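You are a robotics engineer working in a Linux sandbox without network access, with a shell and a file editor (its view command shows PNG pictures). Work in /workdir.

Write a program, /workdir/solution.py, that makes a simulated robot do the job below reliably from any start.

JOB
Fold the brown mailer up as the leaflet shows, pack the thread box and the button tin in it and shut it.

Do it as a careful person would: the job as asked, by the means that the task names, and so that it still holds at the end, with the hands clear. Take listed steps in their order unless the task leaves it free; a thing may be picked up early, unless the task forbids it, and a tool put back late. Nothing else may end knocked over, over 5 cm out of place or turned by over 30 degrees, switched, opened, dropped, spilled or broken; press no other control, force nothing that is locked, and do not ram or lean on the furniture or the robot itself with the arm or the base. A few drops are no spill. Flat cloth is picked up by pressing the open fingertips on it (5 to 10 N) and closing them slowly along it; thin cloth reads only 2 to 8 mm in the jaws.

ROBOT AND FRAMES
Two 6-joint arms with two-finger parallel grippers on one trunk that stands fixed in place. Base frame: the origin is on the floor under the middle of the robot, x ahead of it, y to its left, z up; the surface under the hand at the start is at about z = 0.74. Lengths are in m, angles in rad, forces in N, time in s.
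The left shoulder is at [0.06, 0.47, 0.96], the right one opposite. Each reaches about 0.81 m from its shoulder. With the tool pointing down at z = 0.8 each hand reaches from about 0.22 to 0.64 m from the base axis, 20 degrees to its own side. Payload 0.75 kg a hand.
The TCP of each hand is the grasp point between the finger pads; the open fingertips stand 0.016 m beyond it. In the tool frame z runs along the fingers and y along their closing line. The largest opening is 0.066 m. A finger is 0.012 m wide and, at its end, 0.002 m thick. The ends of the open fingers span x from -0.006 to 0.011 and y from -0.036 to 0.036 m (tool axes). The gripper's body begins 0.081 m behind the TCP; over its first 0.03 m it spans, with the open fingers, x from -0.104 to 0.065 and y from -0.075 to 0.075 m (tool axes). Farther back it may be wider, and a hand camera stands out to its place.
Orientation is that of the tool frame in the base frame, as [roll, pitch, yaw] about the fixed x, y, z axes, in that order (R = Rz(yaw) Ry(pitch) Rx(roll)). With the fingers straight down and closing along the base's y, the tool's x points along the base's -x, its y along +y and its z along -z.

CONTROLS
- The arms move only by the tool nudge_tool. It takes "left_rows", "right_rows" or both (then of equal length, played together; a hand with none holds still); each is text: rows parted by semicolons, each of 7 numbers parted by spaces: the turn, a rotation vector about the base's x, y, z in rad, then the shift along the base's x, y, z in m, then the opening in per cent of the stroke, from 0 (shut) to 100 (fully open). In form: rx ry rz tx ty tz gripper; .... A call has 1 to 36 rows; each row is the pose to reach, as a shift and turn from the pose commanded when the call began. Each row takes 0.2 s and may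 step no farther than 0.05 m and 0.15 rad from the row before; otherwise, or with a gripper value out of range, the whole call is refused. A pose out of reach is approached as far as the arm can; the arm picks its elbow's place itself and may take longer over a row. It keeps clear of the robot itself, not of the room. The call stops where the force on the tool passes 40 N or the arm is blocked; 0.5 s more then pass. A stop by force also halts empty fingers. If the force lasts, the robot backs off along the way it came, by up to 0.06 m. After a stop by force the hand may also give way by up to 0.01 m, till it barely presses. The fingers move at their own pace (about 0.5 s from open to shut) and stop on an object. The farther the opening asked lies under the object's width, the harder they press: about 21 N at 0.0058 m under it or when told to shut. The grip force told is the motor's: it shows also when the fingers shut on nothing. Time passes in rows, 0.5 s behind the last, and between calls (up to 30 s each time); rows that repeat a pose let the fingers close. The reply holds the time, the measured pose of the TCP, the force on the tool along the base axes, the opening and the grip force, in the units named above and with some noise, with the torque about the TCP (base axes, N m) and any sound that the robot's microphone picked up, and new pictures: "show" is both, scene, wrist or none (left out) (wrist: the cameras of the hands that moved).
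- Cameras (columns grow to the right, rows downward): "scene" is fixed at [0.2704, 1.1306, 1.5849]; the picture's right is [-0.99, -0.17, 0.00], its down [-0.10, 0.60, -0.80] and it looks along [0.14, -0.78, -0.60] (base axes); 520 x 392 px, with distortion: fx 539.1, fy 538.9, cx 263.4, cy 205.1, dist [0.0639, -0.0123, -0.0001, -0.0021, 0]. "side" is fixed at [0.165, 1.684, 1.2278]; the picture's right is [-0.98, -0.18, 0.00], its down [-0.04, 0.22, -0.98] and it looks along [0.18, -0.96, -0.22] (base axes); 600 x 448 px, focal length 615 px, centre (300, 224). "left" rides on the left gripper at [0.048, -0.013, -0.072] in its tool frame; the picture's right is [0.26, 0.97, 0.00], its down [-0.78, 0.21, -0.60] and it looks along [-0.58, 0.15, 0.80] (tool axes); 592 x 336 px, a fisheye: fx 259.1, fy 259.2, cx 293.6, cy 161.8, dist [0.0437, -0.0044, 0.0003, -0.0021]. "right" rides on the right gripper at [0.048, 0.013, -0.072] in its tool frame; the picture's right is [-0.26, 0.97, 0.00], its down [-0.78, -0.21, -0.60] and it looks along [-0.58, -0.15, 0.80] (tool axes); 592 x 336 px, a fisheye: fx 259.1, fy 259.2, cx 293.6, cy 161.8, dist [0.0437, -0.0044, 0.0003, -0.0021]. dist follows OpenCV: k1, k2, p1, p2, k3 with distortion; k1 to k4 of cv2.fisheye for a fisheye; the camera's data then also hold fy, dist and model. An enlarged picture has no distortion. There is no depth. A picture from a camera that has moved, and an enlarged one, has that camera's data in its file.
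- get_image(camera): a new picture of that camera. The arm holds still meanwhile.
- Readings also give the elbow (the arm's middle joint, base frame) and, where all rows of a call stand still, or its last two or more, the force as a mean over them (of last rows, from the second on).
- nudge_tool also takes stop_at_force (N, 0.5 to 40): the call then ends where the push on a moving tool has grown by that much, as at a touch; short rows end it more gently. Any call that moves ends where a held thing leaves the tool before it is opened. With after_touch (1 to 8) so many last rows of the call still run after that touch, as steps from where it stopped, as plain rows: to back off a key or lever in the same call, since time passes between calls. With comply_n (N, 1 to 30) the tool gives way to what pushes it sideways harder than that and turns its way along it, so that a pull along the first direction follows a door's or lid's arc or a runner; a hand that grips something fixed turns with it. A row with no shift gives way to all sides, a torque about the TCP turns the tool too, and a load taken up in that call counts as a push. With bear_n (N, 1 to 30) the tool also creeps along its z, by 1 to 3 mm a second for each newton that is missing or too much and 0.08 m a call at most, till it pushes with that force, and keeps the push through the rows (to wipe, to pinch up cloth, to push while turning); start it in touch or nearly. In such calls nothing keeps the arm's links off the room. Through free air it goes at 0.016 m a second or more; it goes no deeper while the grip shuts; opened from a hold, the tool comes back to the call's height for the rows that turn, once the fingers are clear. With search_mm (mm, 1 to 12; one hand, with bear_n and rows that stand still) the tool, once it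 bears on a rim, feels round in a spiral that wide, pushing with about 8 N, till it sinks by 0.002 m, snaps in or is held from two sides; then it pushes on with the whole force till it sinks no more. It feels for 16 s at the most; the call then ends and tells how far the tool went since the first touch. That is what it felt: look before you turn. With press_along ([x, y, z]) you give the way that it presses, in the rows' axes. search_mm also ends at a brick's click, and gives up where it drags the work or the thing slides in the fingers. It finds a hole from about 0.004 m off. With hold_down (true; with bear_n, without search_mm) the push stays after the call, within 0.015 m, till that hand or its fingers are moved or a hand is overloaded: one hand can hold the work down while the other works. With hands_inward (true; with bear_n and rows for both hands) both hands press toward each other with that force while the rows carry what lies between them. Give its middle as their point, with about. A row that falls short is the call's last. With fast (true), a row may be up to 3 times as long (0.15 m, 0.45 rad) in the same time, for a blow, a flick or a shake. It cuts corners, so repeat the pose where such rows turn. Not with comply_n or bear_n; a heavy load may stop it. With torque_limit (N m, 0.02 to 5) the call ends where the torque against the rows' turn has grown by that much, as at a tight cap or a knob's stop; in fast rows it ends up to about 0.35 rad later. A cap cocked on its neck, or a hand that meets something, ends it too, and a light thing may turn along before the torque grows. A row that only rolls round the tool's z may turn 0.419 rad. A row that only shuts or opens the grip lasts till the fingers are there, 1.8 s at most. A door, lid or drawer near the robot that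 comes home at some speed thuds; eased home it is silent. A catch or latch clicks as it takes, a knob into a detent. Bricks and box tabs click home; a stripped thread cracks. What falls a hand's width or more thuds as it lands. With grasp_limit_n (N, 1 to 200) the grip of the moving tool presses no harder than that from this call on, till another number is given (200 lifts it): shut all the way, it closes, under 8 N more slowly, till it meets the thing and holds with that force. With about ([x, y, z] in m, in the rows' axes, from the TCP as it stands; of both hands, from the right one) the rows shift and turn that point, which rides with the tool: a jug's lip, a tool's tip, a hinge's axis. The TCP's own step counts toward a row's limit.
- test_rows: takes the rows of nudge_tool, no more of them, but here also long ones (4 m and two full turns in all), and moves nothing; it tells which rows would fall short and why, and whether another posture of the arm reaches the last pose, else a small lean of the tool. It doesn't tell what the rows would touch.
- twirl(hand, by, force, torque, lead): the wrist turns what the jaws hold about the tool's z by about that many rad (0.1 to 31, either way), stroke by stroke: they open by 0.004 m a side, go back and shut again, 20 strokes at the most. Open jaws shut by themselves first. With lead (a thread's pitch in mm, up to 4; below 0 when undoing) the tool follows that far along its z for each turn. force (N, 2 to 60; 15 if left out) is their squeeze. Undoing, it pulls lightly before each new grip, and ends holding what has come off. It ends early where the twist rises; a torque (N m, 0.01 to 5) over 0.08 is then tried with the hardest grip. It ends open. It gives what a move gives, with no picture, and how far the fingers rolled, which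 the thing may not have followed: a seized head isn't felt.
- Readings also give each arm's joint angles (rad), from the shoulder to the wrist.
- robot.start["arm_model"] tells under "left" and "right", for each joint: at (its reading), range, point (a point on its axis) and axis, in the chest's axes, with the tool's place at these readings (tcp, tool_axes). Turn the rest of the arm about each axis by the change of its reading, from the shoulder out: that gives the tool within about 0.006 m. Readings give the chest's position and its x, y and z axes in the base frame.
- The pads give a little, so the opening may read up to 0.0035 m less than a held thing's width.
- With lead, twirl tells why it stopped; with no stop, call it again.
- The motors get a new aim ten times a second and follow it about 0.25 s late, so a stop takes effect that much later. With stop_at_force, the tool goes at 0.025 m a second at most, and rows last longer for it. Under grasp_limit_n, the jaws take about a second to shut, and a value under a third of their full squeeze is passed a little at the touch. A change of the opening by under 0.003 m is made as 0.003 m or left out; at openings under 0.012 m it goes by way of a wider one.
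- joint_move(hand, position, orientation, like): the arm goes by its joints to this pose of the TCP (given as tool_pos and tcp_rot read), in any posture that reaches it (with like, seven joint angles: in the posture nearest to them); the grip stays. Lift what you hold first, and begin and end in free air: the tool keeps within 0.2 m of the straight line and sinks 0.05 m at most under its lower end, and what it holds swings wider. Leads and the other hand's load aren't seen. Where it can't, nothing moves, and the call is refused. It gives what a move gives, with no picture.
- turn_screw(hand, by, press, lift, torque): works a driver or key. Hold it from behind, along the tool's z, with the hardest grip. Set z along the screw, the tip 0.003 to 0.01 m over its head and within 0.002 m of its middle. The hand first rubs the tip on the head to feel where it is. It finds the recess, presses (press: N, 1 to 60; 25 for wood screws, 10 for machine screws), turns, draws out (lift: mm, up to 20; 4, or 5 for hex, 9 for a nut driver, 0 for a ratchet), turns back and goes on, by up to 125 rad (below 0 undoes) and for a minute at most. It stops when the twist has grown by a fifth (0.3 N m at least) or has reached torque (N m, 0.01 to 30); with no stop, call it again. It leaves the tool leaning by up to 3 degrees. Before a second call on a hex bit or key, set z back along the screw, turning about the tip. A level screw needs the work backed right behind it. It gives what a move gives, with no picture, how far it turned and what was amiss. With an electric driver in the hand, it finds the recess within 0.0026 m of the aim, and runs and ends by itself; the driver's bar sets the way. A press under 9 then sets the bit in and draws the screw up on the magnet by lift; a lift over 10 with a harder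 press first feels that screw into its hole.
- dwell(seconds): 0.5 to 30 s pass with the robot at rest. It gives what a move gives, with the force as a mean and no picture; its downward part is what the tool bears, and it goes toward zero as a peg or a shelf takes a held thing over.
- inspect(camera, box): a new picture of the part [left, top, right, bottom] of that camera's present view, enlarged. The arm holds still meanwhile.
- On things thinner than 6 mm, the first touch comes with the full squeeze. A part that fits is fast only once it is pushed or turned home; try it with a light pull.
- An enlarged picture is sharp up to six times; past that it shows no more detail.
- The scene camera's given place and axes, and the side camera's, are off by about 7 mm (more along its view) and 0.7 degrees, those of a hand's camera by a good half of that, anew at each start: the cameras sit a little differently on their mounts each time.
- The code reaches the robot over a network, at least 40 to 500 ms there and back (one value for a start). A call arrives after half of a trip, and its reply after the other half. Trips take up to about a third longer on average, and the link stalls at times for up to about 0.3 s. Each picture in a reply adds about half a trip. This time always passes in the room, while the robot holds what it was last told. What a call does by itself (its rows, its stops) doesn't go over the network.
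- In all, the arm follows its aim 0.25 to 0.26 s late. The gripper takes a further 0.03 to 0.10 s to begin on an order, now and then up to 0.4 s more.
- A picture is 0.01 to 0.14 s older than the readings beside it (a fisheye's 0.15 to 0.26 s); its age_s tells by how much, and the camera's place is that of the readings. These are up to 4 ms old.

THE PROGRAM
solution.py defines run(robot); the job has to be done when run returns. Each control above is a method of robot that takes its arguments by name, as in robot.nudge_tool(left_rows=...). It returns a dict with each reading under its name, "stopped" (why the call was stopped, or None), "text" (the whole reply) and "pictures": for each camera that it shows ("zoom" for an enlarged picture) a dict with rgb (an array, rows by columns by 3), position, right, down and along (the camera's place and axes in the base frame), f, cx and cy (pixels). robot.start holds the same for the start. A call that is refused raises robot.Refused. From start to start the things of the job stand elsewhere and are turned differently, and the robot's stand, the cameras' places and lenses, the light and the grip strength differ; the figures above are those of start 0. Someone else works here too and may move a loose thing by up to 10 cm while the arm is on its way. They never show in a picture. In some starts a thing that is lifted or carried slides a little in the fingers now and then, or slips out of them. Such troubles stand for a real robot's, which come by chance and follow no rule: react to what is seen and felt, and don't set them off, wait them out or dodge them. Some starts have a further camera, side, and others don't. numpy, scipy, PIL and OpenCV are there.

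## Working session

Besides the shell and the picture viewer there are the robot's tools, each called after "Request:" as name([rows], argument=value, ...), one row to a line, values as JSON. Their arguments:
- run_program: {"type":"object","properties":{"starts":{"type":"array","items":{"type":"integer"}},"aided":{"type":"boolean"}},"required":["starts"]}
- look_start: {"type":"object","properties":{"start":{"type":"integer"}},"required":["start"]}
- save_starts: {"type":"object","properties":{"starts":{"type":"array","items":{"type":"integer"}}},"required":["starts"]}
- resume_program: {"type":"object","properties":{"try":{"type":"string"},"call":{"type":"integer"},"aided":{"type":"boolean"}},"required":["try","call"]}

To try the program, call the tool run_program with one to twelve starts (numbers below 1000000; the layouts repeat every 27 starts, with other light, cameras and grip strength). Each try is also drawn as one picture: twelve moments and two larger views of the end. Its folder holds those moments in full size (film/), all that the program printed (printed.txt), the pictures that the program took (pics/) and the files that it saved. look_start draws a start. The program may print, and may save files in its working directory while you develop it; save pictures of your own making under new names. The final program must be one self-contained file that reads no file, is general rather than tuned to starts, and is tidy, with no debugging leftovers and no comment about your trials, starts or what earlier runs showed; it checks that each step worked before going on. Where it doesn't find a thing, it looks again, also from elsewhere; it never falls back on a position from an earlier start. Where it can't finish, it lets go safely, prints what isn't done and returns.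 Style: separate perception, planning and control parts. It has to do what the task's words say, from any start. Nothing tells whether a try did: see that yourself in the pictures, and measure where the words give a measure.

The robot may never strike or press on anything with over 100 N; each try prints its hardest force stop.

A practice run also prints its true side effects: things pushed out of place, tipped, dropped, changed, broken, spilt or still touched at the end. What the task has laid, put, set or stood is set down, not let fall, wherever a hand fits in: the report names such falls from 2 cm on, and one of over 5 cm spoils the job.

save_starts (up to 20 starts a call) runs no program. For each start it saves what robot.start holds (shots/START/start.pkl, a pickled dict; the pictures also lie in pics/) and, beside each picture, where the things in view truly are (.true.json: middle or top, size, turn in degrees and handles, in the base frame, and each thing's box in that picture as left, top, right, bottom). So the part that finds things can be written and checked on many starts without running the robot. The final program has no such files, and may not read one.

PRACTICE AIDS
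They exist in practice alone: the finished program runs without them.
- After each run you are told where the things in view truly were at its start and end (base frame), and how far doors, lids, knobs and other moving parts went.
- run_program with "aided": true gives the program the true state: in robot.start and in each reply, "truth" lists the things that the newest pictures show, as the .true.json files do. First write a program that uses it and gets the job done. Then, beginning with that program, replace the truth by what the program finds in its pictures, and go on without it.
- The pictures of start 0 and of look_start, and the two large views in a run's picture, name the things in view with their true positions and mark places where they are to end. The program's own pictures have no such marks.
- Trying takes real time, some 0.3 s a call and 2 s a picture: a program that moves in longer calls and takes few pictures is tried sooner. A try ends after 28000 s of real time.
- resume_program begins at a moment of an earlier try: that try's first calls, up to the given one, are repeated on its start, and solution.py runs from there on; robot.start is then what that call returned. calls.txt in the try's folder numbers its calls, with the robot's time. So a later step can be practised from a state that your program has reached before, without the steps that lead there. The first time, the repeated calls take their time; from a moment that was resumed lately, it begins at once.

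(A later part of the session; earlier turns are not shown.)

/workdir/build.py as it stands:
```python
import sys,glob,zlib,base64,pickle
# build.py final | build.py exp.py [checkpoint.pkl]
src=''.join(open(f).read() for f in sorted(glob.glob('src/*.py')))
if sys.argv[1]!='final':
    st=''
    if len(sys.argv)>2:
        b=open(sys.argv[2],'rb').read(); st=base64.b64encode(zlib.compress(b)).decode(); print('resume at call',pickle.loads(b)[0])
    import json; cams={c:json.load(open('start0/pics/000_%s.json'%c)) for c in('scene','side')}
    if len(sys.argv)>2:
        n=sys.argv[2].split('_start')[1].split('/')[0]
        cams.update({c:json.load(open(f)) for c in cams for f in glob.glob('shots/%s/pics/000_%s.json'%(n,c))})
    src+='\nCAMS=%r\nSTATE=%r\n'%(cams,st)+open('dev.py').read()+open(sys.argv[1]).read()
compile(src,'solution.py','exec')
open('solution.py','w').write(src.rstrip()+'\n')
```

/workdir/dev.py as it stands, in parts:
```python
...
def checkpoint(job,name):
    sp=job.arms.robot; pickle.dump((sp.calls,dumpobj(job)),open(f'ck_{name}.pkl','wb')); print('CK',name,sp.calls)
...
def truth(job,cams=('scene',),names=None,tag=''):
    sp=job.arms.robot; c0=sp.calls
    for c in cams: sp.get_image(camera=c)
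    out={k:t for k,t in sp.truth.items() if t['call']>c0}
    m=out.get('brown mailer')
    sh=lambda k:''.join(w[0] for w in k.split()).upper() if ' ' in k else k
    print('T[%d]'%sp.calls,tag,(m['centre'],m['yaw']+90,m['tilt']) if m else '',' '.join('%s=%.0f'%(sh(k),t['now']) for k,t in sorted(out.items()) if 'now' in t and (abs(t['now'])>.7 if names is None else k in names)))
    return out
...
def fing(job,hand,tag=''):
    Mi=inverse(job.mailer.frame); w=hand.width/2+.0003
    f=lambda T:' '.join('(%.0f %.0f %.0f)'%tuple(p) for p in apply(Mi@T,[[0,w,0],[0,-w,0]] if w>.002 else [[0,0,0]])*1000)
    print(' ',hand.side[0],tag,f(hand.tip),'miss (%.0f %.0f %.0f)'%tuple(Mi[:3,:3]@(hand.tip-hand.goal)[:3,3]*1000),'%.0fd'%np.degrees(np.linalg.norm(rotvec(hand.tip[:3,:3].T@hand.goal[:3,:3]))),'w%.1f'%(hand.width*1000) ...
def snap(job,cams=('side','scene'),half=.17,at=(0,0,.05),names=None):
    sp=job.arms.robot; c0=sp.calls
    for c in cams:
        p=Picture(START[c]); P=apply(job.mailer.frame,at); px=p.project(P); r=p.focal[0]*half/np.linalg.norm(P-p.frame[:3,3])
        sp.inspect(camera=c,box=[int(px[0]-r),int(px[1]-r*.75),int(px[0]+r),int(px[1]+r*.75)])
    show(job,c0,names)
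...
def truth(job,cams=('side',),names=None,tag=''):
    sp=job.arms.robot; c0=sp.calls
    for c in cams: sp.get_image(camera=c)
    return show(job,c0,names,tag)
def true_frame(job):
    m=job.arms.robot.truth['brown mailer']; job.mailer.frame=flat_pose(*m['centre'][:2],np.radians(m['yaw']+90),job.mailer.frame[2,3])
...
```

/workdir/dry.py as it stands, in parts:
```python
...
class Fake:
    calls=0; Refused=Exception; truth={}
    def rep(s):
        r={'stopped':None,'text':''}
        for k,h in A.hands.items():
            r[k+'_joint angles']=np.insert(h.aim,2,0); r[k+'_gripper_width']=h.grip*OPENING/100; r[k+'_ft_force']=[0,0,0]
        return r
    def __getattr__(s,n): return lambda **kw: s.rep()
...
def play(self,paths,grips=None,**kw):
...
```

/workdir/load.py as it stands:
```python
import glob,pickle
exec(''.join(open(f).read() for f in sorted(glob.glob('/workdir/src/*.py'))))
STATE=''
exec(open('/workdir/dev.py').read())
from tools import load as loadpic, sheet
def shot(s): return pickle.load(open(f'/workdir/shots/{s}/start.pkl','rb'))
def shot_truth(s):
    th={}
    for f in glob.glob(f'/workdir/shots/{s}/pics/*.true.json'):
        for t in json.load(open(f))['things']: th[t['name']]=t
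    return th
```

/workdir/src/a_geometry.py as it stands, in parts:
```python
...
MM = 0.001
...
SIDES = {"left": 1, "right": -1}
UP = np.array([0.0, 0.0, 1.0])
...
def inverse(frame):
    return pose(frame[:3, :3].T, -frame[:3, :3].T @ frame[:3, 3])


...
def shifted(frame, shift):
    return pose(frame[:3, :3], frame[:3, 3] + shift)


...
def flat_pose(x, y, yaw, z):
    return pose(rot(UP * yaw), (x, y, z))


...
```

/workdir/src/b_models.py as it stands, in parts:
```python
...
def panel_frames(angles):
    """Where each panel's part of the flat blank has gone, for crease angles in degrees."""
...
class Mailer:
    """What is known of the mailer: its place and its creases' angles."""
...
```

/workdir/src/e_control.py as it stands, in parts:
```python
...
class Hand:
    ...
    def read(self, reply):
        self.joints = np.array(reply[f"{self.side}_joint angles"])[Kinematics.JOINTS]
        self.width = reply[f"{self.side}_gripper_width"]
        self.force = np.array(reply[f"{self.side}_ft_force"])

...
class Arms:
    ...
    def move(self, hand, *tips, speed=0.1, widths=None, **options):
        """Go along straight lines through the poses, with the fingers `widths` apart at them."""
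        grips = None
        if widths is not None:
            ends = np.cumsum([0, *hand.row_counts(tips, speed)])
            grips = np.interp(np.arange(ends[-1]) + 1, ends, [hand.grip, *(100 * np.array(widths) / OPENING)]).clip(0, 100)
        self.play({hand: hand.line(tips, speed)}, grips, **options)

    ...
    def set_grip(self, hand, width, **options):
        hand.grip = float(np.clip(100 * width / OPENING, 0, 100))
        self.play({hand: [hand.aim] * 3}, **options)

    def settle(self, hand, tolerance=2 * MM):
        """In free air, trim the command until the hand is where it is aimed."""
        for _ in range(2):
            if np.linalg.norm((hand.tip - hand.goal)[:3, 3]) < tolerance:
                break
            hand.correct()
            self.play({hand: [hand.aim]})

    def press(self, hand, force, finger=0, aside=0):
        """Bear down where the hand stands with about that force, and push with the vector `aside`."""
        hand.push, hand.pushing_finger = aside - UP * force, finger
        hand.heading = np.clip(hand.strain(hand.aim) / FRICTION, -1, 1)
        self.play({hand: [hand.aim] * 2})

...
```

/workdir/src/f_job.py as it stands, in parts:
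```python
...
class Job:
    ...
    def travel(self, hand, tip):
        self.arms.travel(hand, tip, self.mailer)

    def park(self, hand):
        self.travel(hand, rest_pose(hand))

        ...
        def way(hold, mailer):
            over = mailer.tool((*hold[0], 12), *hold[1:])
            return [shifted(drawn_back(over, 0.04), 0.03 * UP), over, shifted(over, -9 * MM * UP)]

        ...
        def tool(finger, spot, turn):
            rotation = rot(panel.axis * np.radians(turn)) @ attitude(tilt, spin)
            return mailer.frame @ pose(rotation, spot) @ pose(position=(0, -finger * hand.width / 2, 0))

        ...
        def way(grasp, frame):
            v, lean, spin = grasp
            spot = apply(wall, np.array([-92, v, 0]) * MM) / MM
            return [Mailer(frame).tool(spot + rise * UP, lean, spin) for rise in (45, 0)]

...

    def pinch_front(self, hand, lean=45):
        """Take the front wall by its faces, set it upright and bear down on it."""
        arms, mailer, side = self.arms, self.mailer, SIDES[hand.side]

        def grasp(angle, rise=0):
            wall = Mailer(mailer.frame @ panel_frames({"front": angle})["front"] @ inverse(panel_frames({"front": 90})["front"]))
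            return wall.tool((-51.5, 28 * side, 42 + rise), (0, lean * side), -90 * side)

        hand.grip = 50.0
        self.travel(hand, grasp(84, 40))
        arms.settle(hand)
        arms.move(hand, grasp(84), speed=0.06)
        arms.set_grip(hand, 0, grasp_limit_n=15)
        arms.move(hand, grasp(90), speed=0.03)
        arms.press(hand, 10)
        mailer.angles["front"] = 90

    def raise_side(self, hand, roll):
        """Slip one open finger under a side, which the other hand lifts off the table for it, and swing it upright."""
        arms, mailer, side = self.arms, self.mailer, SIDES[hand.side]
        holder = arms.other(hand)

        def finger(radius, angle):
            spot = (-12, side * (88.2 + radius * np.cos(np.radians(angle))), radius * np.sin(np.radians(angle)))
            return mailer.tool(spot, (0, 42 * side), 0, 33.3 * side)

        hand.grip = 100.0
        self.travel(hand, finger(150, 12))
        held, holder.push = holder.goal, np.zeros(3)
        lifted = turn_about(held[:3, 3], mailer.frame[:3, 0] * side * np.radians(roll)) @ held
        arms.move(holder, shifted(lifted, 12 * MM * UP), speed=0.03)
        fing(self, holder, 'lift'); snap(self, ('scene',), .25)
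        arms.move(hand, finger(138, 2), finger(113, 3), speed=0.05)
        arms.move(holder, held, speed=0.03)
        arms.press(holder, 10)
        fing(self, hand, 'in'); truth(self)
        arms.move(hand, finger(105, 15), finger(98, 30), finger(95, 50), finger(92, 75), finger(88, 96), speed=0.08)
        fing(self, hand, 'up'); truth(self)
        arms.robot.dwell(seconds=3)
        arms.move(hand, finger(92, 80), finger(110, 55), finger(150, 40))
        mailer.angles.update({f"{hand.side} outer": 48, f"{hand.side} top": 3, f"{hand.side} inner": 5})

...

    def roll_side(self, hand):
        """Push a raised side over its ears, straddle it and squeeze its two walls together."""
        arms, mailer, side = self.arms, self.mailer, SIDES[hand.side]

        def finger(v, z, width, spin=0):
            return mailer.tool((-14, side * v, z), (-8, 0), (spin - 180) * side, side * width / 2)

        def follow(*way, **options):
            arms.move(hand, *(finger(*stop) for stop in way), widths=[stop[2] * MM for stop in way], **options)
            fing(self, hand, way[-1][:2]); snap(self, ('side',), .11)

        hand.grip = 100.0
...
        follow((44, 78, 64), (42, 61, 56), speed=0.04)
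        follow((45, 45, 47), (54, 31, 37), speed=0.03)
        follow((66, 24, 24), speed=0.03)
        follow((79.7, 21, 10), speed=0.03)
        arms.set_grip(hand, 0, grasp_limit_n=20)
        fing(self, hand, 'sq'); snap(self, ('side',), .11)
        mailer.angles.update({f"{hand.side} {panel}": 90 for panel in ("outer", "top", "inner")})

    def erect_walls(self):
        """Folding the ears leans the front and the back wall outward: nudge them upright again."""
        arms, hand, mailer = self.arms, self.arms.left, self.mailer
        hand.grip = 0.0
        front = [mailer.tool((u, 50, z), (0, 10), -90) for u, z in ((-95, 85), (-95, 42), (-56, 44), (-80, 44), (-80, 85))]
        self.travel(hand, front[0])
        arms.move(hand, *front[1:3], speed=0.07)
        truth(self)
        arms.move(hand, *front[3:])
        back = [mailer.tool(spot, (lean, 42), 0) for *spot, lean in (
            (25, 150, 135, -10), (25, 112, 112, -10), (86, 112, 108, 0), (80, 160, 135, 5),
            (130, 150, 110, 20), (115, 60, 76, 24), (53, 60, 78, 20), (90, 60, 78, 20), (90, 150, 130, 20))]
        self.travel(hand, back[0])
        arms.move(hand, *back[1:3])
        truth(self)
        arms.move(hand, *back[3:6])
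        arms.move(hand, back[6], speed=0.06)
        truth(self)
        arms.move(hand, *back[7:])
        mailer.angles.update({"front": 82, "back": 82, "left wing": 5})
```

Request:
resume_program(try="050_start20", call=293, aided=true)

```text
start 20: the program ran to its end; ended at 597 s after 31 calls; force stops 0; side effects: parcel front is still touched; parcel left inner is still touched; picture: runs/051_start20/film.png
truly, at the start (base frame, m): brown mailer middle [0.335, 0.095, 0.741], turned -80.0 degrees; thread box middle [0.421, -0.202, 0.753], turned 24.0 degrees; brown mailer inside top [0.339, 0.095, 0.743], turned -80.0 degrees; button tin middle [0.461, -0.277, 0.752], turned 38.0 degrees; brown mailer back wall middle [0.415, 0.109, 0.741], turned to -0.0 degrees (shut 90.0, open 0.0); brown mailer front wall middle [0.256, 0.08, 0.741], turned to -0.0 degrees (shut 90.0, open 0.0); brown mailer left outer wall middle [0.314, 0.211, 0.741], turned to -0.0 degrees (shut 90.0, open 0.0); brown mailer right outer wall middle [0.356, -0.022, 0.741], turned to -0.0 degrees (shut 90.0, open 0.0); brown mailer left back ear middle [0.394, 0.214, 0.741], turned to 0.0 degrees (shut 90.0, open 0.0); brown mailer left front ear middle [0.238, 0.186, 0.741], turned to -0.0 degrees (shut 90.0, open 0.0); brown mailer right back ear middle [0.432, 0.003, 0.741], turned to 0.0 degrees (shut 90.0, open 0.0); brown mailer right front ear middle [0.276, -0.025, 0.741], turned to -0.0 degrees (shut 90.0, open 0.0); brown mailer left wall top middle [0.308, 0.243, 0.741], turned to -0.0 degrees (shut 90.0, open 0.0); brown mailer right wall top middle [0.362, -0.054, 0.741], turned to -0.0 degrees (shut 90.0, open 0.0); brown mailer lid middle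 [0.493, 0.123, 0.741], turned to -0.0 degrees (shut 90.0, open 0.0); brown mailer left inner wall middle [0.303, 0.275, 0.741], turned to -0.0 degrees (shut 90.0, open 0.0)
truly, at the end (base frame, m): brown mailer middle [0.36, 0.212, 0.742], turned -94.0 degrees; thread box middle [0.421, -0.202, 0.753], turned 24.0 degrees; brown mailer inside top [0.364, 0.212, 0.743], turned -94.0 degrees; button tin middle [0.461, -0.277, 0.752], turned 38.0 degrees; brown mailer left front ear middle [0.335, 0.299, 0.771], turned to 89.4 degrees (shut 90.0, open 0.0); brown mailer left outer wall middle [0.366, 0.301, 0.771], turned to 89.1 degrees (shut 90.0, open 0.0); brown mailer left inner wall middle [0.365, 0.289, 0.775], turned to 99.3 degrees (shut 90.0, open 0.0); brown mailer left wall top middle [0.366, 0.298, 0.802], turned to 70.9 degrees (shut 90.0, open 0.0); brown mailer front wall middle [0.307, 0.215, 0.771], turned to 87.4 degrees (shut 90.0, open 0.0); brown mailer right front ear middle [0.325, 0.133, 0.771], turned to 99.5 degrees (shut 90.0, open 0.0); brown mailer left back ear middle [0.398, 0.295, 0.772], turned to 89.3 degrees (shut 90.0, open 0.0); brown mailer right back ear middle [0.388, 0.129, 0.772], turned to 99.2 degrees (shut 90.0, open 0.0); brown mailer left lid wing middle [0.424, 0.306, 0.851], turned to 15.4 degrees (shut 90.0, open 0.0); brown mailer right outer wall middle [0.353, 0.094, 0.742], turned to 0.9 degrees (shut 90.0, open 0.0); brown mailer back wall middle [0.415, 0.209, 0.771], turned to 83.1 degrees (shut 90.0, open 0.0); brown mailer lid middle [0.424, 0.208, 0.85], turned to 1.0 degrees (shut 90.0, open 0.0)
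truly, parts that move: brown mailer back wall turns from 90 (shut) to 0 (open) degrees: -0 at the start, -0 to 92.7 on the way, 83.1 at the end; brown mailer front wall turns from 90 (shut) to 0 (open) degrees: -0 at the start, -0 to 92.7 on the way, 87.4 at the end; brown mailer left outer wall turns from 90 (shut) to 0 (open) degrees: -0 at the start, -0 to 90.6 on the way, 89.1 at the end; brown mailer right outer wall turns from 90 (shut) to 0 (open) degrees: -0 at the start, -0 to 2.2 on the way, 0.9 at the end; brown mailer left back ear turns from 90 (shut) to 0 (open) degrees: 0 at the start, 0 to 95.3 on the way, 89.3 at the end; brown mailer left front ear turns from 90 (shut) to 0 (open) degrees: -0 at the start, -0 to 96 on the way, 89.4 at the end; brown mailer right back ear turns from 90 (shut) to 0 (open) degrees: 0 at the start, 0 to 99.3 on the way, 99.2 at the end; brown mailer right front ear turns from 90 (shut) to 0 (open) degrees: -0 at the start, -0 to 99.5 on the way, 99.5 at the end
T[297]  (360 214 747 y-3 t6) BW=93 FW=93 LBE=95 LFE=96 LLW=15 LOW=48 RBE=99 RFE=100
T[301]  (360 213 741 y-3 t0) BW=83 FW=87 LBE=95 LFE=96 LLW=15 RBE=99 RFE=100
CK er 301
  l (54, 94) (-13 56 93) (-14 122 94) miss (1 2 -1) 0d w65.8 F(-6 5 0) T[304]  (361 211 741 y-4 t0) BW=83 FW=88 LBE=95 LFE=96 LIW=20 LLW=15 LOW=91 LWT=25 RBE=99 RFE=100
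  l (42, 61) (-12 42 61) (-12 99 61) miss (2 0 0) 1d w56.5 F(-4 4 4) T[306]  (361 211 741 y-4 t0) BW=83 FW=88 LBE=95 LFE=96 LIW=28 LLW=15 LOW=91 LWT=65 RBE=99 RFE=100
  l (54, 31) (-16 53 30) (-16 90 30) miss (-2 -1 -1) 0d w36.2 F(2 -4 5) T[308]  (361 211 742 y-4 t0) BW=83 FW=88 LBE=89 LFE=91 LIW=53 LLW=15 LOW=88 LWT=90 RBE=99 RFE=100
  l (66, 24) (-17 63 23) (-17 89 23) miss (-3 -2 -1) 1d w25.3 F(3 -4 4) T[310]  (361 211 741 y-4 t0) BW=83 FW=88 LBE=90 LFE=90 LIW=72 LLW=15 LOW=89 LWT=90 RBE=99 RFE=100
  l (79.7, 21) (-18 65 22) (-17 86 22) miss (-3 -9 1) 2d w19.9 F(2 -8 8) T[312]  (361 212 741 y-4 t0) BW=83 FW=87 LBE=89 LFE=89 LIW=75 LLW=15 LOW=89 LWT=89 RBE=99 RFE=100
  l sq (-18 67 22) (-17 85 22) miss (-3 -8 1) 2d w17.8 F(-2 -5 10) T[314]  (361 212 741 y-4 t0) BW=83 FW=87 LBE=89 LFE=89 LIW=82 LLW=15 LOW=89 LWT=85 RBE=99 RFE=100
CK sq 314
T[316]  (361 212 741 y-4 t0) BW=83 FW=87 LBE=89 LFE=89 LIW=82 LLW=15 LOW=89 LWT=84 RBE=99 RFE=100
  l sq (-17 76 21) (-17 85 21) miss (-3 -4 -0) 2d w8.3 F(1 -4 9) T[318]  (361 212 741 y-4 t0) BW=83 FW=87 LBE=90 LFE=90 LIW=109 LLW=15 LOW=90 LWT=71 RBE=99 RFE=100
T[320]  (360 212 741 y-4 t0) BW=83 FW=87 LBE=89 LFE=89 LIW=107 LLW=15 LOW=90 LWT=70 RBE=99 RFE=100
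  l sq (-18 76 20) (-18 85 20) miss (-4 -4 -1) 1d w8.3 F(-3 -3 5) T[322]  (360 212 741 y-4 t0) BW=83 FW=87 LBE=90 LFE=90 LIW=111 LLW=15 LOW=90 LWT=69 RBE=99 RFE=100
T[324]  (360 212 742 y-4 t0) BW=83 FW=87 LBE=89 LFE=89 LIW=99 LLW=15 LOW=89 LWT=71 RBE=99 RFE=100
CK end 324
```

```bash
cd /workdir
cat > exp.py <<'E'
def experiment(job):
    A=job.arms; L,R=A.left,A.right; M=job.mailer
    N=('LIW','LWT','LOW','BW','FW')
    def T(tag):
        fing(job,L,tag); print('g%.0f'%A.reply['left_grip_force'],end=' '); 
        sp=A.robot; sp.get_image(camera='side'); print([(k,sp.truth[k]['now']) for k in('left inner wall','left wall top','left outer wall','back wall')])
    A.set_grip(L,0,grasp_limit_n=6); T('6')
    A.robot.dwell(seconds=2); T('6')
    A.set_grip(L,0,grasp_limit_n=12); T('12')
    A.set_grip(L,0,grasp_limit_n=200); T('200')
    A.set_grip(L,0,grasp_limit_n=5); T('5')
    g=L.goal
    L.push=-UP*8; A.move(L,shifted(g,-5*MM*UP),speed=.01); T('down5')
    A.move(L,shifted(g,-10*MM*UP),speed=.01); T('down10')
    checkpoint(job,'down')
    L.push=np.zeros(3); A.set_grip(L,.03); snap(job,('side',),.11); A.robot.get_image(camera='left')
E
python3 build.py exp.py runs/051_start20/ck_end.pkl
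```

```text
resume at call 324
```

Request:
resume_program(try="051_start20", call=324, aided=true)

```text
start 20: the program ran to its end; ended at 618 s after 17 calls; force stops 0; side effects: parcel front is still touched; picture: runs/052_start20/film.png
truly, at the start (base frame, m): brown mailer middle [0.335, 0.095, 0.741], turned -80.0 degrees; thread box middle [0.421, -0.202, 0.753], turned 24.0 degrees; brown mailer inside top [0.339, 0.095, 0.743], turned -80.0 degrees; button tin middle [0.461, -0.277, 0.752], turned 38.0 degrees; brown mailer back wall middle [0.415, 0.109, 0.741], turned to -0.0 degrees (shut 90.0, open 0.0); brown mailer front wall middle [0.256, 0.08, 0.741], turned to -0.0 degrees (shut 90.0, open 0.0); brown mailer left outer wall middle [0.314, 0.211, 0.741], turned to -0.0 degrees (shut 90.0, open 0.0); brown mailer right outer wall middle [0.356, -0.022, 0.741], turned to -0.0 degrees (shut 90.0, open 0.0); brown mailer left back ear middle [0.394, 0.214, 0.741], turned to 0.0 degrees (shut 90.0, open 0.0); brown mailer left front ear middle [0.238, 0.186, 0.741], turned to -0.0 degrees (shut 90.0, open 0.0); brown mailer right back ear middle [0.432, 0.003, 0.741], turned to 0.0 degrees (shut 90.0, open 0.0); brown mailer right front ear middle [0.276, -0.025, 0.741], turned to -0.0 degrees (shut 90.0, open 0.0); brown mailer left wall top middle [0.308, 0.243, 0.741], turned to -0.0 degrees (shut 90.0, open 0.0); brown mailer right wall top middle [0.362, -0.054, 0.741], turned to -0.0 degrees (shut 90.0, open 0.0); brown mailer lid middle [0.493, 0.123, 0.741], turned to -0.0 degrees (shut 90.0, open 0.0); brown mailer left inner wall middle [0.303, 0.275, 0.741], turned to -0.0 degrees (shut 90.0, open 0.0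)
truly, at the end (base frame, m): brown mailer middle [0.359, 0.213, 0.741], turned -93.0 degrees; thread box middle [0.421, -0.202, 0.753], turned 24.0 degrees; brown mailer inside top [0.363, 0.212, 0.743], turned -93.0 degrees; button tin middle [0.461, -0.277, 0.752], turned 38.0 degrees; brown mailer left front ear middle [0.334, 0.299, 0.771], turned to 89.4 degrees (shut 90.0, open 0.0); brown mailer left outer wall middle [0.364, 0.301, 0.771], turned to 89.6 degrees (shut 90.0, open 0.0); brown mailer left inner wall middle [0.364, 0.294, 0.773], turned to 99.9 degrees (shut 90.0, open 0.0); brown mailer front wall middle [0.307, 0.215, 0.771], turned to 87.4 degrees (shut 90.0, open 0.0); brown mailer left wall top middle [0.364, 0.298, 0.801], turned to 79.3 degrees (shut 90.0, open 0.0); brown mailer right front ear middle [0.325, 0.133, 0.771], turned to 99.5 degrees (shut 90.0, open 0.0); brown mailer left back ear middle [0.396, 0.296, 0.772], turned to 89.4 degrees (shut 90.0, open 0.0); brown mailer right back ear middle [0.388, 0.13, 0.772], turned to 99.2 degrees (shut 90.0, open 0.0); brown mailer right outer wall middle [0.353, 0.095, 0.742], turned to 0.9 degrees (shut 90.0, open 0.0); brown mailer back wall middle [0.414, 0.21, 0.771], turned to 82.9 degrees (shut 90.0, open 0.0); brown mailer left lid wing middle [0.423, 0.307, 0.85], turned to 15.4 degrees (shut 90.0, open 0.0); brown mailer right wall top middle [0.351, 0.062, 0.743], turned to 0.2 degrees (shut 90.0, open 0.0)
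truly, parts that move: brown mailer back wall turns from 90 (shut) to 0 (open) degrees: -0 at the start, -0 to 92.7 on the way, 82.9 at the end; brown mailer front wall turns from 90 (shut) to 0 (open) degrees: -0 at the start, -0 to 92.7 on the way, 87.4 at the end; brown mailer left outer wall turns from 90 (shut) to 0 (open) degrees: -0 at the start, -0 to 90.6 on the way, 89.6 at the end; brown mailer right outer wall turns from 90 (shut) to 0 (open) degrees: -0 at the start, -0 to 1.2 on the way, 0.9 at the end; brown mailer left back ear turns from 90 (shut) to 0 (open) degrees: 0 at the start, 0 to 95.2 on the way, 89.4 at the end; brown mailer left front ear turns from 90 (shut) to 0 (open) degrees: -0 at the start, -0 to 96 on the way, 89.4 at the end; brown mailer right back ear turns from 90 (shut) to 0 (open) degrees: 0 at the start, 0 to 99.3 on the way, 99.2 at the end; brown mailer right front ear turns from 90 (shut) to 0 (open) degrees: -0 at the start, -0 to 99.5 on the way, 99.5 at the end
  l 6 (-19 76 19) (-19 86 19) miss (-5 -3 -2) 1d w8.9 F(-0 -3 3) g8 [('left inner wall', 109.1), ('left wall top', 71.0), ('left outer wall', 89.9), ('back wall', 83.1)]
  l 6 (-19 76 19) (-19 86 19) miss (-5 -3 -2) 1d w8.9 F(-0 -3 3) g8 [('left inner wall', 108.9), ('left wall top', 71.2), ('left outer wall', 89.9), ('back wall', 83.1)]
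  l 12 (-19 77 19) (-19 86 19) miss (-5 -3 -2) 1d w8.7 F(-2 -4 5) g12 [('left inner wall', 108.9), ('left wall top', 71.2), ('left outer wall', 89.9), ('back wall', 83.1)]
  l 200 (-19 77 19) (-19 86 19) miss (-5 -4 -2) 1d w8.3 F(-1 -4 5) g33 [('left inner wall', 108.9), ('left wall top', 71.3), ('left outer wall', 89.9), ('back wall', 83.0)]
  l 5 (-19 77 19) (-19 86 19) miss (-5 -3 -2) 1d w8.9 F(0 -4 3) g8 [('left inner wall', 108.7), ('left wall top', 71.5), ('left outer wall', 89.9), ('back wall', 83.0)]
  l down5 (-19 76 13) (-19 86 13) miss (-5 -3 -3) 1d w9.2 F(1 -6 9) g6 [('left inner wall', 102.3), ('left wall top', 78.0), ('left outer wall', 89.7), ('back wall', 83.0)]
  l down10 (-20 76 8) (-20 86 8) miss (-6 -3 -3) 1d w9.2 F(3 -5 9) g6 [('left inner wall', 101.0), ('left wall top', 79.4), ('left outer wall', 89.7), ('back wall', 83.0)]
CK down 338
T[340]  (359 213 741 y-3 t0) BW=83 FW=87 LBE=89 LFE=89 LIW=100 LLW=15 LOW=90 LWT=79 RBE=99 RFE=100
CK end 341
```

```bash
cd /workdir
cat > exp.py <<'E'
def experiment(job):
    A=job.arms; L,R=A.left,A.right; M=job.mailer
    truth(job); true_frame(job)
    def T(tag):
        fing(job,L,tag); print('g%.0f'%A.reply['left_grip_force'],end=' '); 
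        sp=A.robot; sp.get_image(camera='side'); print([sp.truth[k]['now'] for k in('left inner wall','left wall top','left outer wall','back wall')])
    P=lambda v,z,sp=-180,u=-8:M.tool((u,v,z),(-8,0),sp)
    A.move(L,P(85,40)); A.settle(L)
    A.set_grip(L,0,grasp_limit_n=14); T('14')
    L.push=-UP*16; A.move(L,P(85,30),speed=.01); T('down')
    L.push=np.zeros(3); A.set_grip(L,.025); T('open')
    A.move(L,P(85,75)); A.set_grip(L,0,grasp_limit_n=200); A.move(L,P(82,68,-130,-3)); A.settle(L,1*MM); T('over')
    A.move(L,P(82,60,-130,-3),speed=.02); T('touch')
    for f in(6,12,20):
        A.press(L,f); T(f)
    L.push=np.zeros(3); A.move(L,P(82,80,-130,-3),speed=.03); T('off'); snap(job,('side',),.11); A.robot.get_image(camera='left')
E
python3 dry.py exp.py runs/052_start20/ck_end.pkl;python3 build.py exp.py runs/052_start20/ck_end.pkl
```

```text
resume at call 341Traceback (most recent call last):
  File "/workdir/dry.py", line 35, in <module>
    try: experiment(job); print('done %.0f s'%T[0])
         ~~~~~~~~~~^^^^^
  File "<string>", line 9, in experiment
  File "<string>", line 5, in T
KeyError: 'left_grip_force'
```

```bash
cd /workdir && sed -i "s/r\[k+'_ft_force'\]=\[0,0,0\]/r[k+'_ft_force']=[0,0,0]; r[k+'_grip_force']=0/; s/calls=0; Refused=Exception; truth={}/calls=0; Refused=Exception; truth=__import__('collections').defaultdict(lambda:{'now':0})/" dry.py && sed -i 's/-130/-145/g' exp.py && python3 dry.py exp.py runs/052_start20/ck_end.pkl | grep -v '^g0';python3 build.py exp.py runs/052_start20/ck_end.pkl
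```

```text
done 17 s
resume at call 341
```

Request:
resume_program(try="052_start20", call=341, aided=true)

```text
start 20: the program ran to its end; ended at 647 s after 26 calls; force stops 0; side effects: parcel front is still touched; picture: runs/053_start20/film.png
truly, at the start (base frame, m): brown mailer middle [0.335, 0.095, 0.741], turned -80.0 degrees; thread box middle [0.421, -0.202, 0.753], turned 24.0 degrees; brown mailer inside top [0.339, 0.095, 0.743], turned -80.0 degrees; button tin middle [0.461, -0.277, 0.752], turned 38.0 degrees; brown mailer back wall middle [0.415, 0.109, 0.741], turned to -0.0 degrees (shut 90.0, open 0.0); brown mailer front wall middle [0.256, 0.08, 0.741], turned to -0.0 degrees (shut 90.0, open 0.0); brown mailer left outer wall middle [0.314, 0.211, 0.741], turned to -0.0 degrees (shut 90.0, open 0.0); brown mailer right outer wall middle [0.356, -0.022, 0.741], turned to -0.0 degrees (shut 90.0, open 0.0); brown mailer left back ear middle [0.394, 0.214, 0.741], turned to 0.0 degrees (shut 90.0, open 0.0); brown mailer left front ear middle [0.238, 0.186, 0.741], turned to -0.0 degrees (shut 90.0, open 0.0); brown mailer right back ear middle [0.432, 0.003, 0.741], turned to 0.0 degrees (shut 90.0, open 0.0); brown mailer right front ear middle [0.276, -0.025, 0.741], turned to -0.0 degrees (shut 90.0, open 0.0); brown mailer left wall top middle [0.308, 0.243, 0.741], turned to -0.0 degrees (shut 90.0, open 0.0); brown mailer right wall top middle [0.362, -0.054, 0.741], turned to -0.0 degrees (shut 90.0, open 0.0); brown mailer lid middle [0.493, 0.123, 0.741], turned to -0.0 degrees (shut 90.0, open 0.0); brown mailer left inner wall middle [0.303, 0.275, 0.741], turned to -0.0 degrees (shut 90.0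, open 0.0)
truly, at the end (base frame, m): brown mailer middle [0.358, 0.214, 0.742], turned -92.0 degrees; thread box middle [0.421, -0.202, 0.753], turned 24.0 degrees; button tin middle [0.461, -0.277, 0.752], turned 38.0 degrees; brown mailer front wall middle [0.305, 0.215, 0.771], turned to 88.6 degrees (shut 90.0, open 0.0); brown mailer left wall top middle [0.36, 0.299, 0.8], turned to 94.9 degrees (shut 90.0, open 0.0); brown mailer right front ear middle [0.325, 0.133, 0.77], turned to 99.4 degrees (shut 90.0, open 0.0); brown mailer left lid wing middle [0.408, 0.31, 0.851], turned to 15.4 degrees (shut 90.0, open 0.0); brown mailer left inner wall middle [0.36, 0.295, 0.771], turned to 84.4 degrees (shut 90.0, open 0.0); brown mailer left outer wall middle [0.36, 0.302, 0.771], turned to 89.5 degrees (shut 90.0, open 0.0); brown mailer right back ear middle [0.385, 0.131, 0.77], turned to 99.2 degrees (shut 90.0, open 0.0); brown mailer lid middle [0.411, 0.212, 0.85], turned to 0.9 degrees (shut 90.0, open 0.0); brown mailer right outer wall middle [0.354, 0.096, 0.742], turned to 0.8 degrees (shut 90.0, open 0.0); brown mailer back wall middle [0.41, 0.212, 0.771], turned to 88.4 degrees (shut 90.0, open 0.0); brown mailer tuck flap middle [0.412, 0.212, 0.926], turned to 0.0 degrees (shut 90.0, open 0.0); brown mailer right wall top middle [0.353, 0.063, 0.742], turned to 0.2 degrees (shut 90.0, open 0.0); brown mailer right lid wing middle [0.408, 0.114, 0.851], turned to 0.4 degrees (shut 90.0, open 0.0)
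truly, parts that move: brown mailer back wall turns from 90 (shut) to 0 (open) degrees: -0 at the start, -0 to 88.4 on the way, 88.4 at the end; brown mailer front wall turns from 90 (shut) to 0 (open) degrees: -0 at the start, -0 to 88.6 on the way, 88.6 at the end; brown mailer left outer wall turns from 90 (shut) to 0 (open) degrees: -0 at the start, -0 to 89.9 on the way, 89.5 at the end; brown mailer right outer wall turns from 90 (shut) to 0 (open) degrees: -0 at the start, -0 to 0.9 on the way, 0.8 at the end; brown mailer left back ear turns from 90 (shut) to 0 (open) degrees: 0 at the start, 0 to 89.5 on the way, 89.4 at the end; brown mailer left front ear turns from 90 (shut) to 0 (open) degrees: -0 at the start, -0 to -0 on the way, -0 at the end; brown mailer right back ear turns from 90 (shut) to 0 (open) degrees: 0 at the start, 0 to 99.3 on the way, 99.2 at the end; brown mailer right front ear turns from 90 (shut) to 0 (open) degrees: -0 at the start, -0 to 99.5 on the way, 99.4 at the end
T[342]  (359 213 741 y-3 t0) BW=83 FW=87 LBE=89 LIW=100 LLW=15 LOW=90 LWT=79 RBE=99 RFE=100
  l 14 (-9 78 42) (-9 87 42) miss (-1 -2 2) 0d w8.5 F(2 -2 -1) g21 [101.1, 79.3, 89.7, 82.8]
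  [346] heard: click
  l down (-8 78 33) (-8 88 33) miss (0 -2 3) 1d w9.0 F(-0 -1 17) g13 [96.0, 84.5, 89.6, 88.1]
  l open (-9 72 29) (-9 97 29) miss (-1 -0 -1) 1d w24.9 F(-2 0 -4) g0 [95.7, 83.5, 89.5, 88.2]
  l over (-4 82 69) miss (-1 -0 1) 0d w0.0 F(7 -4 -3) g26 [95.7, 83.5, 89.5, 88.3]
  l touch (-4 82 60) miss (-1 0 0) 0d w0.0 F(-1 -1 11) g26 [95.4, 83.8, 89.9, 88.4]
  l 6 (-4 83 60) miss (-1 1 0) 0d w0.0 F(-2 1 8) g27 [94.7, 84.6, 89.5, 88.4]
  l 12 (-5 83 59) miss (-2 1 -1) 1d w0.0 F(3 1 15) g26 [88.1, 91.2, 89.5, 88.4]
  l 20 (-6 83 59) miss (-3 1 -1) 1d w0.0 F(10 -4 18) g26 [84.4, 94.9, 89.5, 88.4]
  l off (-4 83 82) miss (-1 1 2) 0d w0.0 F(-0 -0 -7) g26 [84.4, 94.9, 89.5, 88.4]
T[366]  (358 214 742 y-2 t0) BW=88 FW=89 LBE=89 LIW=84 LLW=15 LOW=90 LWT=95 RBE=99 RFE=99
CK end 367
```

```bash
cd /workdir
cat > exp.py <<'E'
def experiment(job):
    A=job.arms; L,R=A.left,A.right; M=job.mailer
    truth(job); true_frame(job)
    def T(tag):
        fing(job,L,tag); print('g%.0f'%A.reply['left_grip_force'],end=' '); 
        sp=A.robot; sp.get_image(camera='side'); print([sp.truth[k]['now'] for k in('left inner wall','left wall top','left outer wall','back wall','front wall')])
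    P=lambda v,z,sp=-180,u=-8:M.tool((u,v,z),(-8,0),sp)
    for g,f in((14,16),(22,26)):
        L.push=np.zeros(3); A.set_grip(L,.014); A.move(L,P(85,36)); T('open')
        A.set_grip(L,0,grasp_limit_n=g); T(g)
        L.push=-UP*f; A.move(L,P(85,24),speed=.01); T('down')
    L.push=np.zeros(3); A.set_grip(L,.025); T('open')
    A.move(L,P(85,75)); A.set_grip(L,0,grasp_limit_n=200); A.move(L,P(82,68,-145,-3)); A.settle(L,1*MM); T('over')
    A.move(L,P(82,61,-145,-3),speed=.02); T('touch')
    for f in(12,25):
        A.press(L,f); T(f)
    L.push=np.zeros(3); A.move(L,P(82,80,-145,-3),speed=.03); T('off')
E
python3 build.py exp.py runs/050_start20/ck_lside.pkl
```

```text
resume at call 308
```

Request:
resume_program(try="050_start20", call=308, aided=true)

```text
start 20: the program ran to its end; ended at 606 s after 31 calls; force stops 0; side effects: parcel front is still touched; picture: runs/054_start20/film.png
truly, at the start (base frame, m): brown mailer middle [0.335, 0.095, 0.741], turned -80.0 degrees; thread box middle [0.421, -0.202, 0.753], turned 24.0 degrees; brown mailer inside top [0.339, 0.095, 0.743], turned -80.0 degrees; button tin middle [0.461, -0.277, 0.752], turned 38.0 degrees; brown mailer back wall middle [0.415, 0.109, 0.741], turned to -0.0 degrees (shut 90.0, open 0.0); brown mailer front wall middle [0.256, 0.08, 0.741], turned to -0.0 degrees (shut 90.0, open 0.0); brown mailer left outer wall middle [0.314, 0.211, 0.741], turned to -0.0 degrees (shut 90.0, open 0.0); brown mailer right outer wall middle [0.356, -0.022, 0.741], turned to -0.0 degrees (shut 90.0, open 0.0); brown mailer left back ear middle [0.394, 0.214, 0.741], turned to 0.0 degrees (shut 90.0, open 0.0); brown mailer left front ear middle [0.238, 0.186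, 0.741], turned to -0.0 degrees (shut 90.0, open 0.0); brown mailer right back ear middle [0.432, 0.003, 0.741], turned to 0.0 degrees (shut 90.0, open 0.0); brown mailer right front ear middle [0.276, -0.025, 0.741], turned to -0.0 degrees (shut 90.0, open 0.0); brown mailer left wall top middle [0.308, 0.243, 0.741], turned to -0.0 degrees (shut 90.0, open 0.0); brown mailer right wall top middle [0.362, -0.054, 0.741], turned to -0.0 degrees (shut 90.0, open 0.0); brown mailer lid middle [0.493, 0.123, 0.741], turned to -0.0 degrees (shut 90.0, open 0.0); brown mailer left inner wall middle [0.303, 0.275, 0.741], turned to -0.0 degrees (shut 90.0, open 0.0)
truly, at the end (base frame, m): brown mailer middle [0.36, 0.212, 0.742], turned -94.0 degrees; thread box middle [0.421, -0.202, 0.753], turned 24.0 degrees; brown mailer inside top [0.364, 0.211, 0.743], turned -94.0 degrees; button tin middle [0.461, -0.277, 0.752], turned 38.0 degrees; brown mailer front wall middle [0.308, 0.215, 0.771], turned to 87.8 degrees (shut 90.0, open 0.0); brown mailer left inner wall middle [0.366, 0.311, 0.804], turned to 68.8 degrees (shut 90.0, open 0.0); brown mailer right front ear middle [0.325, 0.132, 0.77], turned to 99.5 degrees (shut 90.0, open 0.0); brown mailer left wall top middle [0.368, 0.338, 0.79], turned to 38.9 degrees (shut 90.0, open 0.0); brown mailer left lid wing middle [0.425, 0.305, 0.85], turned to 15.4 degrees (shut 90.0, open 0.0); brown mailer left front ear middle [0.336, 0.298, 0.77], turned to 89.4 degrees (shut 90.0, open 0.0); brown mailer left back ear middle [0.398, 0.296, 0.772], turned to 85.0 degrees (shut 90.0, open 0.0); brown mailer left outer wall middle [0.367, 0.319, 0.764], turned to 49.8 degrees (shut 90.0, open 0.0); brown mailer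 right back ear middle [0.388, 0.128, 0.772], turned to 99.3 degrees (shut 90.0, open 0.0); brown mailer lid middle [0.425, 0.208, 0.85], turned to 0.9 degrees (shut 90.0, open 0.0); brown mailer right outer wall middle [0.353, 0.094, 0.742], turned to 0.8 degrees (shut 90.0, open 0.0); brown mailer back wall middle [0.416, 0.208, 0.771], turned to 82.5 degrees (shut 90.0, open 0.0)
truly, parts that move: brown mailer back wall turns from 90 (shut) to 0 (open) degrees: -0 at the start, -0 to 82.5 on the way, 82.5 at the end; brown mailer front wall turns from 90 (shut) to 0 (open) degrees: -0 at the start, -0 to 87.8 on the way, 87.8 at the end; brown mailer left outer wall turns from 90 (shut) to 0 (open) degrees: -0 at the start, -0 to 90.6 on the way, 49.8 at the end; brown mailer right outer wall turns from 90 (shut) to 0 (open) degrees: -0 at the start, -0 to 0.8 on the way, 0.8 at the end; brown mailer left back ear turns from 90 (shut) to 0 (open) degrees: 0 at the start, 0 to 95.2 on the way, 85 at the end; brown mailer left front ear turns from 90 (shut) to 0 (open) degrees: -0 at the start, -0 to 96 on the way, 89.4 at the end; brown mailer right back ear turns from 90 (shut) to 0 (open) degrees: 0 at the start, 0 to 99.3 on the way, 99.3 at the end; brown mailer right front ear turns from 90 (shut) to 0 (open) degrees: -0 at the start, -0 to 99.5 on the way, 99.5 at the end
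T[309]  (361 211 741 y-4 t0) BW=81 FW=87 LBE=90 LFE=90 LIW=110 LLW=15 LOW=90 LWT=70 RBE=99 RFE=100
  l open (-12 74 37) (-12 89 37) miss (-4 -4 1) 1d w14.7 F(-2 -3 -7) g1 [111.9, 63.0, 89.8, 81.0, 87.5]
  l 14 (-10 79 37) (-10 88 37) miss (-2 -2 1) 0d w8.3 F(2 -3 -1) g22 [115.7, 64.1, 90.2, 80.9, 87.5]
  l down (-8 79 25) (-9 88 25) miss (-0 -1 1) 1d w8.7 F(-1 0 16) g13 [110.6, 69.4, 90.0, 81.2, 87.2]
  l open (-9 76 36) (-9 91 36) miss (-1 -1 0) 0d w13.9 F(-1 -1 -7) g2 [110.5, 62.7, 89.7, 81.2, 87.3]
  l 22 (-9 79 37) (-9 88 37) miss (-0 -2 1) 0d w8.1 F(0 -2 -4) g24 [116.1, 63.7, 90.2, 81.2, 87.4]
  l down (-8 78 27) (-8 88 27) miss (0 -2 3) 1d w8.9 F(3 -1 26) g19 [110.4, 69.7, 90.0, 81.2, 87.2]
  l open (-12 73 19) (-12 98 19) miss (-4 1 -5) 1d w24.8 F(-1 0 -6) g0 [106.6, 65.0, 89.4, 81.3, 87.4]
  l over (-2 79 68) miss (1 -3 -0) 0d w0.0 F(-6 3 3) g26 [70.7, 42.0, 51.7, 81.1, 87.5]
  l touch (-1 78 62) miss (2 -4 1) 1d w0.0 F(-0 -2 10) g26 [74.9, 43.6, 51.2, 81.2, 87.3]
  l 12 (-2 80 62) miss (1 -2 1) 1d w0.0 F(6 -1 17) g26 [77.4, 41.4, 50.3, 81.6, 87.3]
  l 25 (-2 81 61) miss (1 -1 0) 2d w0.0 F(10 -3 29) g25 [80.5, 38.7, 50.0, 82.2, 87.3]
  l off (-2 80 81) miss (1 -2 1) 0d w0.0 F(-0 -1 -6) g26 [68.8, 38.9, 49.8, 82.5, 87.8]
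CK end 339
```

```bash
cd /workdir
python3 - <<'E'
p='src/f_job.py'; s=open(p).read()
a=s.index('    def pinch_front('); b=s.index('    def raise_side(')
s=s[:a]+'''    def pinch_front(self, hand, lean):
        """Take the front wall by its faces, set it upright and bear down on it."""
        arms, mailer, side = self.arms, self.mailer, SIDES[hand.side]

        def grasp(angle, rise=0):
            wall = Mailer(mailer.frame @ panel_frames({"front": angle})["front"] @ inverse(panel_frames({"front": 90})["front"]))
            return wall.tool((-51.5, 28 * side, 42 + rise), (0, lean * side), -90 * side)

        hand.grip = 50.0
        self.travel(hand, grasp(mailer.angles["front"], 40))
        arms.settle(hand)
        arms.move(hand, grasp(mailer.angles["front"]), speed=0.06)
        arms.set_grip(hand, 0, grasp_limit_n=15)
        arms.move(hand, grasp(90), speed=0.03)
        arms.press(hand, 10)
        mailer.angles["front"] = 90

    def let_go(self, hand, width=0.026, rise=0.045):
        hand.push = np.zeros(3)
        self.arms.play({hand: [hand.aim]})
        self.arms.set_grip(hand, width)
        self.arms.move(hand, shifted(hand.goal, rise * UP))

    def slide_mailer(self, hand, target):
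        """Slide the mailer to a place by the wall that the hand pinches."""
        arms, mailer = self.arms, self.mailer
        hand.push = np.zeros(3)
        arms.move(hand, target @ inverse(mailer.frame) @ hand.goal, speed=0.06)
        arms.settle(hand)
        arms.press(hand, 10)
        mailer.frame = target

'''+s[b:]
a=s.index('    def roll_side('); b=s.index('    def erect_walls(')
s=s[:a]+'''    def roll_side(self, hand):
        """Push a raised side over its ears, straddle it and squeeze its two walls together."""
        arms, mailer, side = self.arms, self.mailer, SIDES[hand.side]

        def finger(v, z, width, spin=0, lean=0):
            return mailer.tool((-12, side * v, z), (-8, lean * side), (spin - 180) * side, side * width / 2)

        def follow(*way, **options):
            arms.move(hand, *(finger(*stop) for stop in way), widths=[stop[2] * MM for stop in way], **options)
            fing(self, hand, way[-1][:2]); truth(self)

        hand.grip = 100.0
        self.travel(hand, finger(200, 72, 66, 20))
        follow((130, 85, 66, 12), (90, 92, 66, 5), (66, 97, 66), (54, 94, 66), speed=0.07)
        follow((44, 78, 64), (42, 61, 56), (45, 45, 47), (54, 31, 38), speed=0.04)
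        follow((60, 20, 31), (65, 11, 25, 0, -4), speed=0.03)
        hand.grip = 0.0
        arms.move(hand, finger(80, 11.5, 9.5, 0, 3), speed=0.012, grasp_limit_n=200)
        fing(self, hand, 'sq'); truth(self)
        mailer.angles.update({f"{hand.side} {panel}": 90 for panel in ("outer", "top", "inner")})

    def latch_side(self, hand):
        """Stroke a rolled side downward under a light grip, which draws its tab into the slot."""
        arms, side = self.arms, SIDES[hand.side]
        high, low = (self.mailer.tool((-10, side * 85, z), (-8, 0), -180 * side) for z in (32, 21))
        hand.push = np.zeros(3)
        arms.set_grip(hand, 0.014)
        arms.move(hand, high, speed=0.05)
        arms.set_grip(hand, 0, grasp_limit_n=14)
        fing(self, hand, 'grip'); truth(self)
        hand.push = -16 * UP
        arms.move(hand, low, speed=0.01)
        fing(self, hand, 'drag'); truth(self)

'''+s[b:]
open(p,'w').write(s)
E
cat > exp.py <<'E'
def experiment(job):
    A=job.arms; L,R=A.left,A.right; M=job.mailer
    job.let_go(R); job.park(R); truth(job); true_frame(job); M.angles.update(front=88,back=88)
    job.pinch_front(L,38); fing(job,L,'pinch'); truth(job); true_frame(job)
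    job.raise_side(R,3.5); job.park(R)
    job.slide_mailer(L,flat_pose(.355,.095,0,M.frame[2,3])); fing(job,L,'slid'); truth(job); true_frame(job)
    checkpoint(job,'rup')
    job.roll_side(R); job.latch_side(R)
    job.let_go(R,.026,.06); job.park(R); job.let_go(L); job.park(L); snap(job); true_frame(job)
    checkpoint(job,'box')
E
python3 dry.py exp.py runs/053_start20/ck_end.pkl; python3 build.py exp.py runs/053_start20/ck_end.pkl
```

```text
roll_side 1084 right margin 0.31 gap 13 
roll_side 1087 right margin 0.26 gap 35 rail/RI:-1
done 80 s
resume at call 367
```

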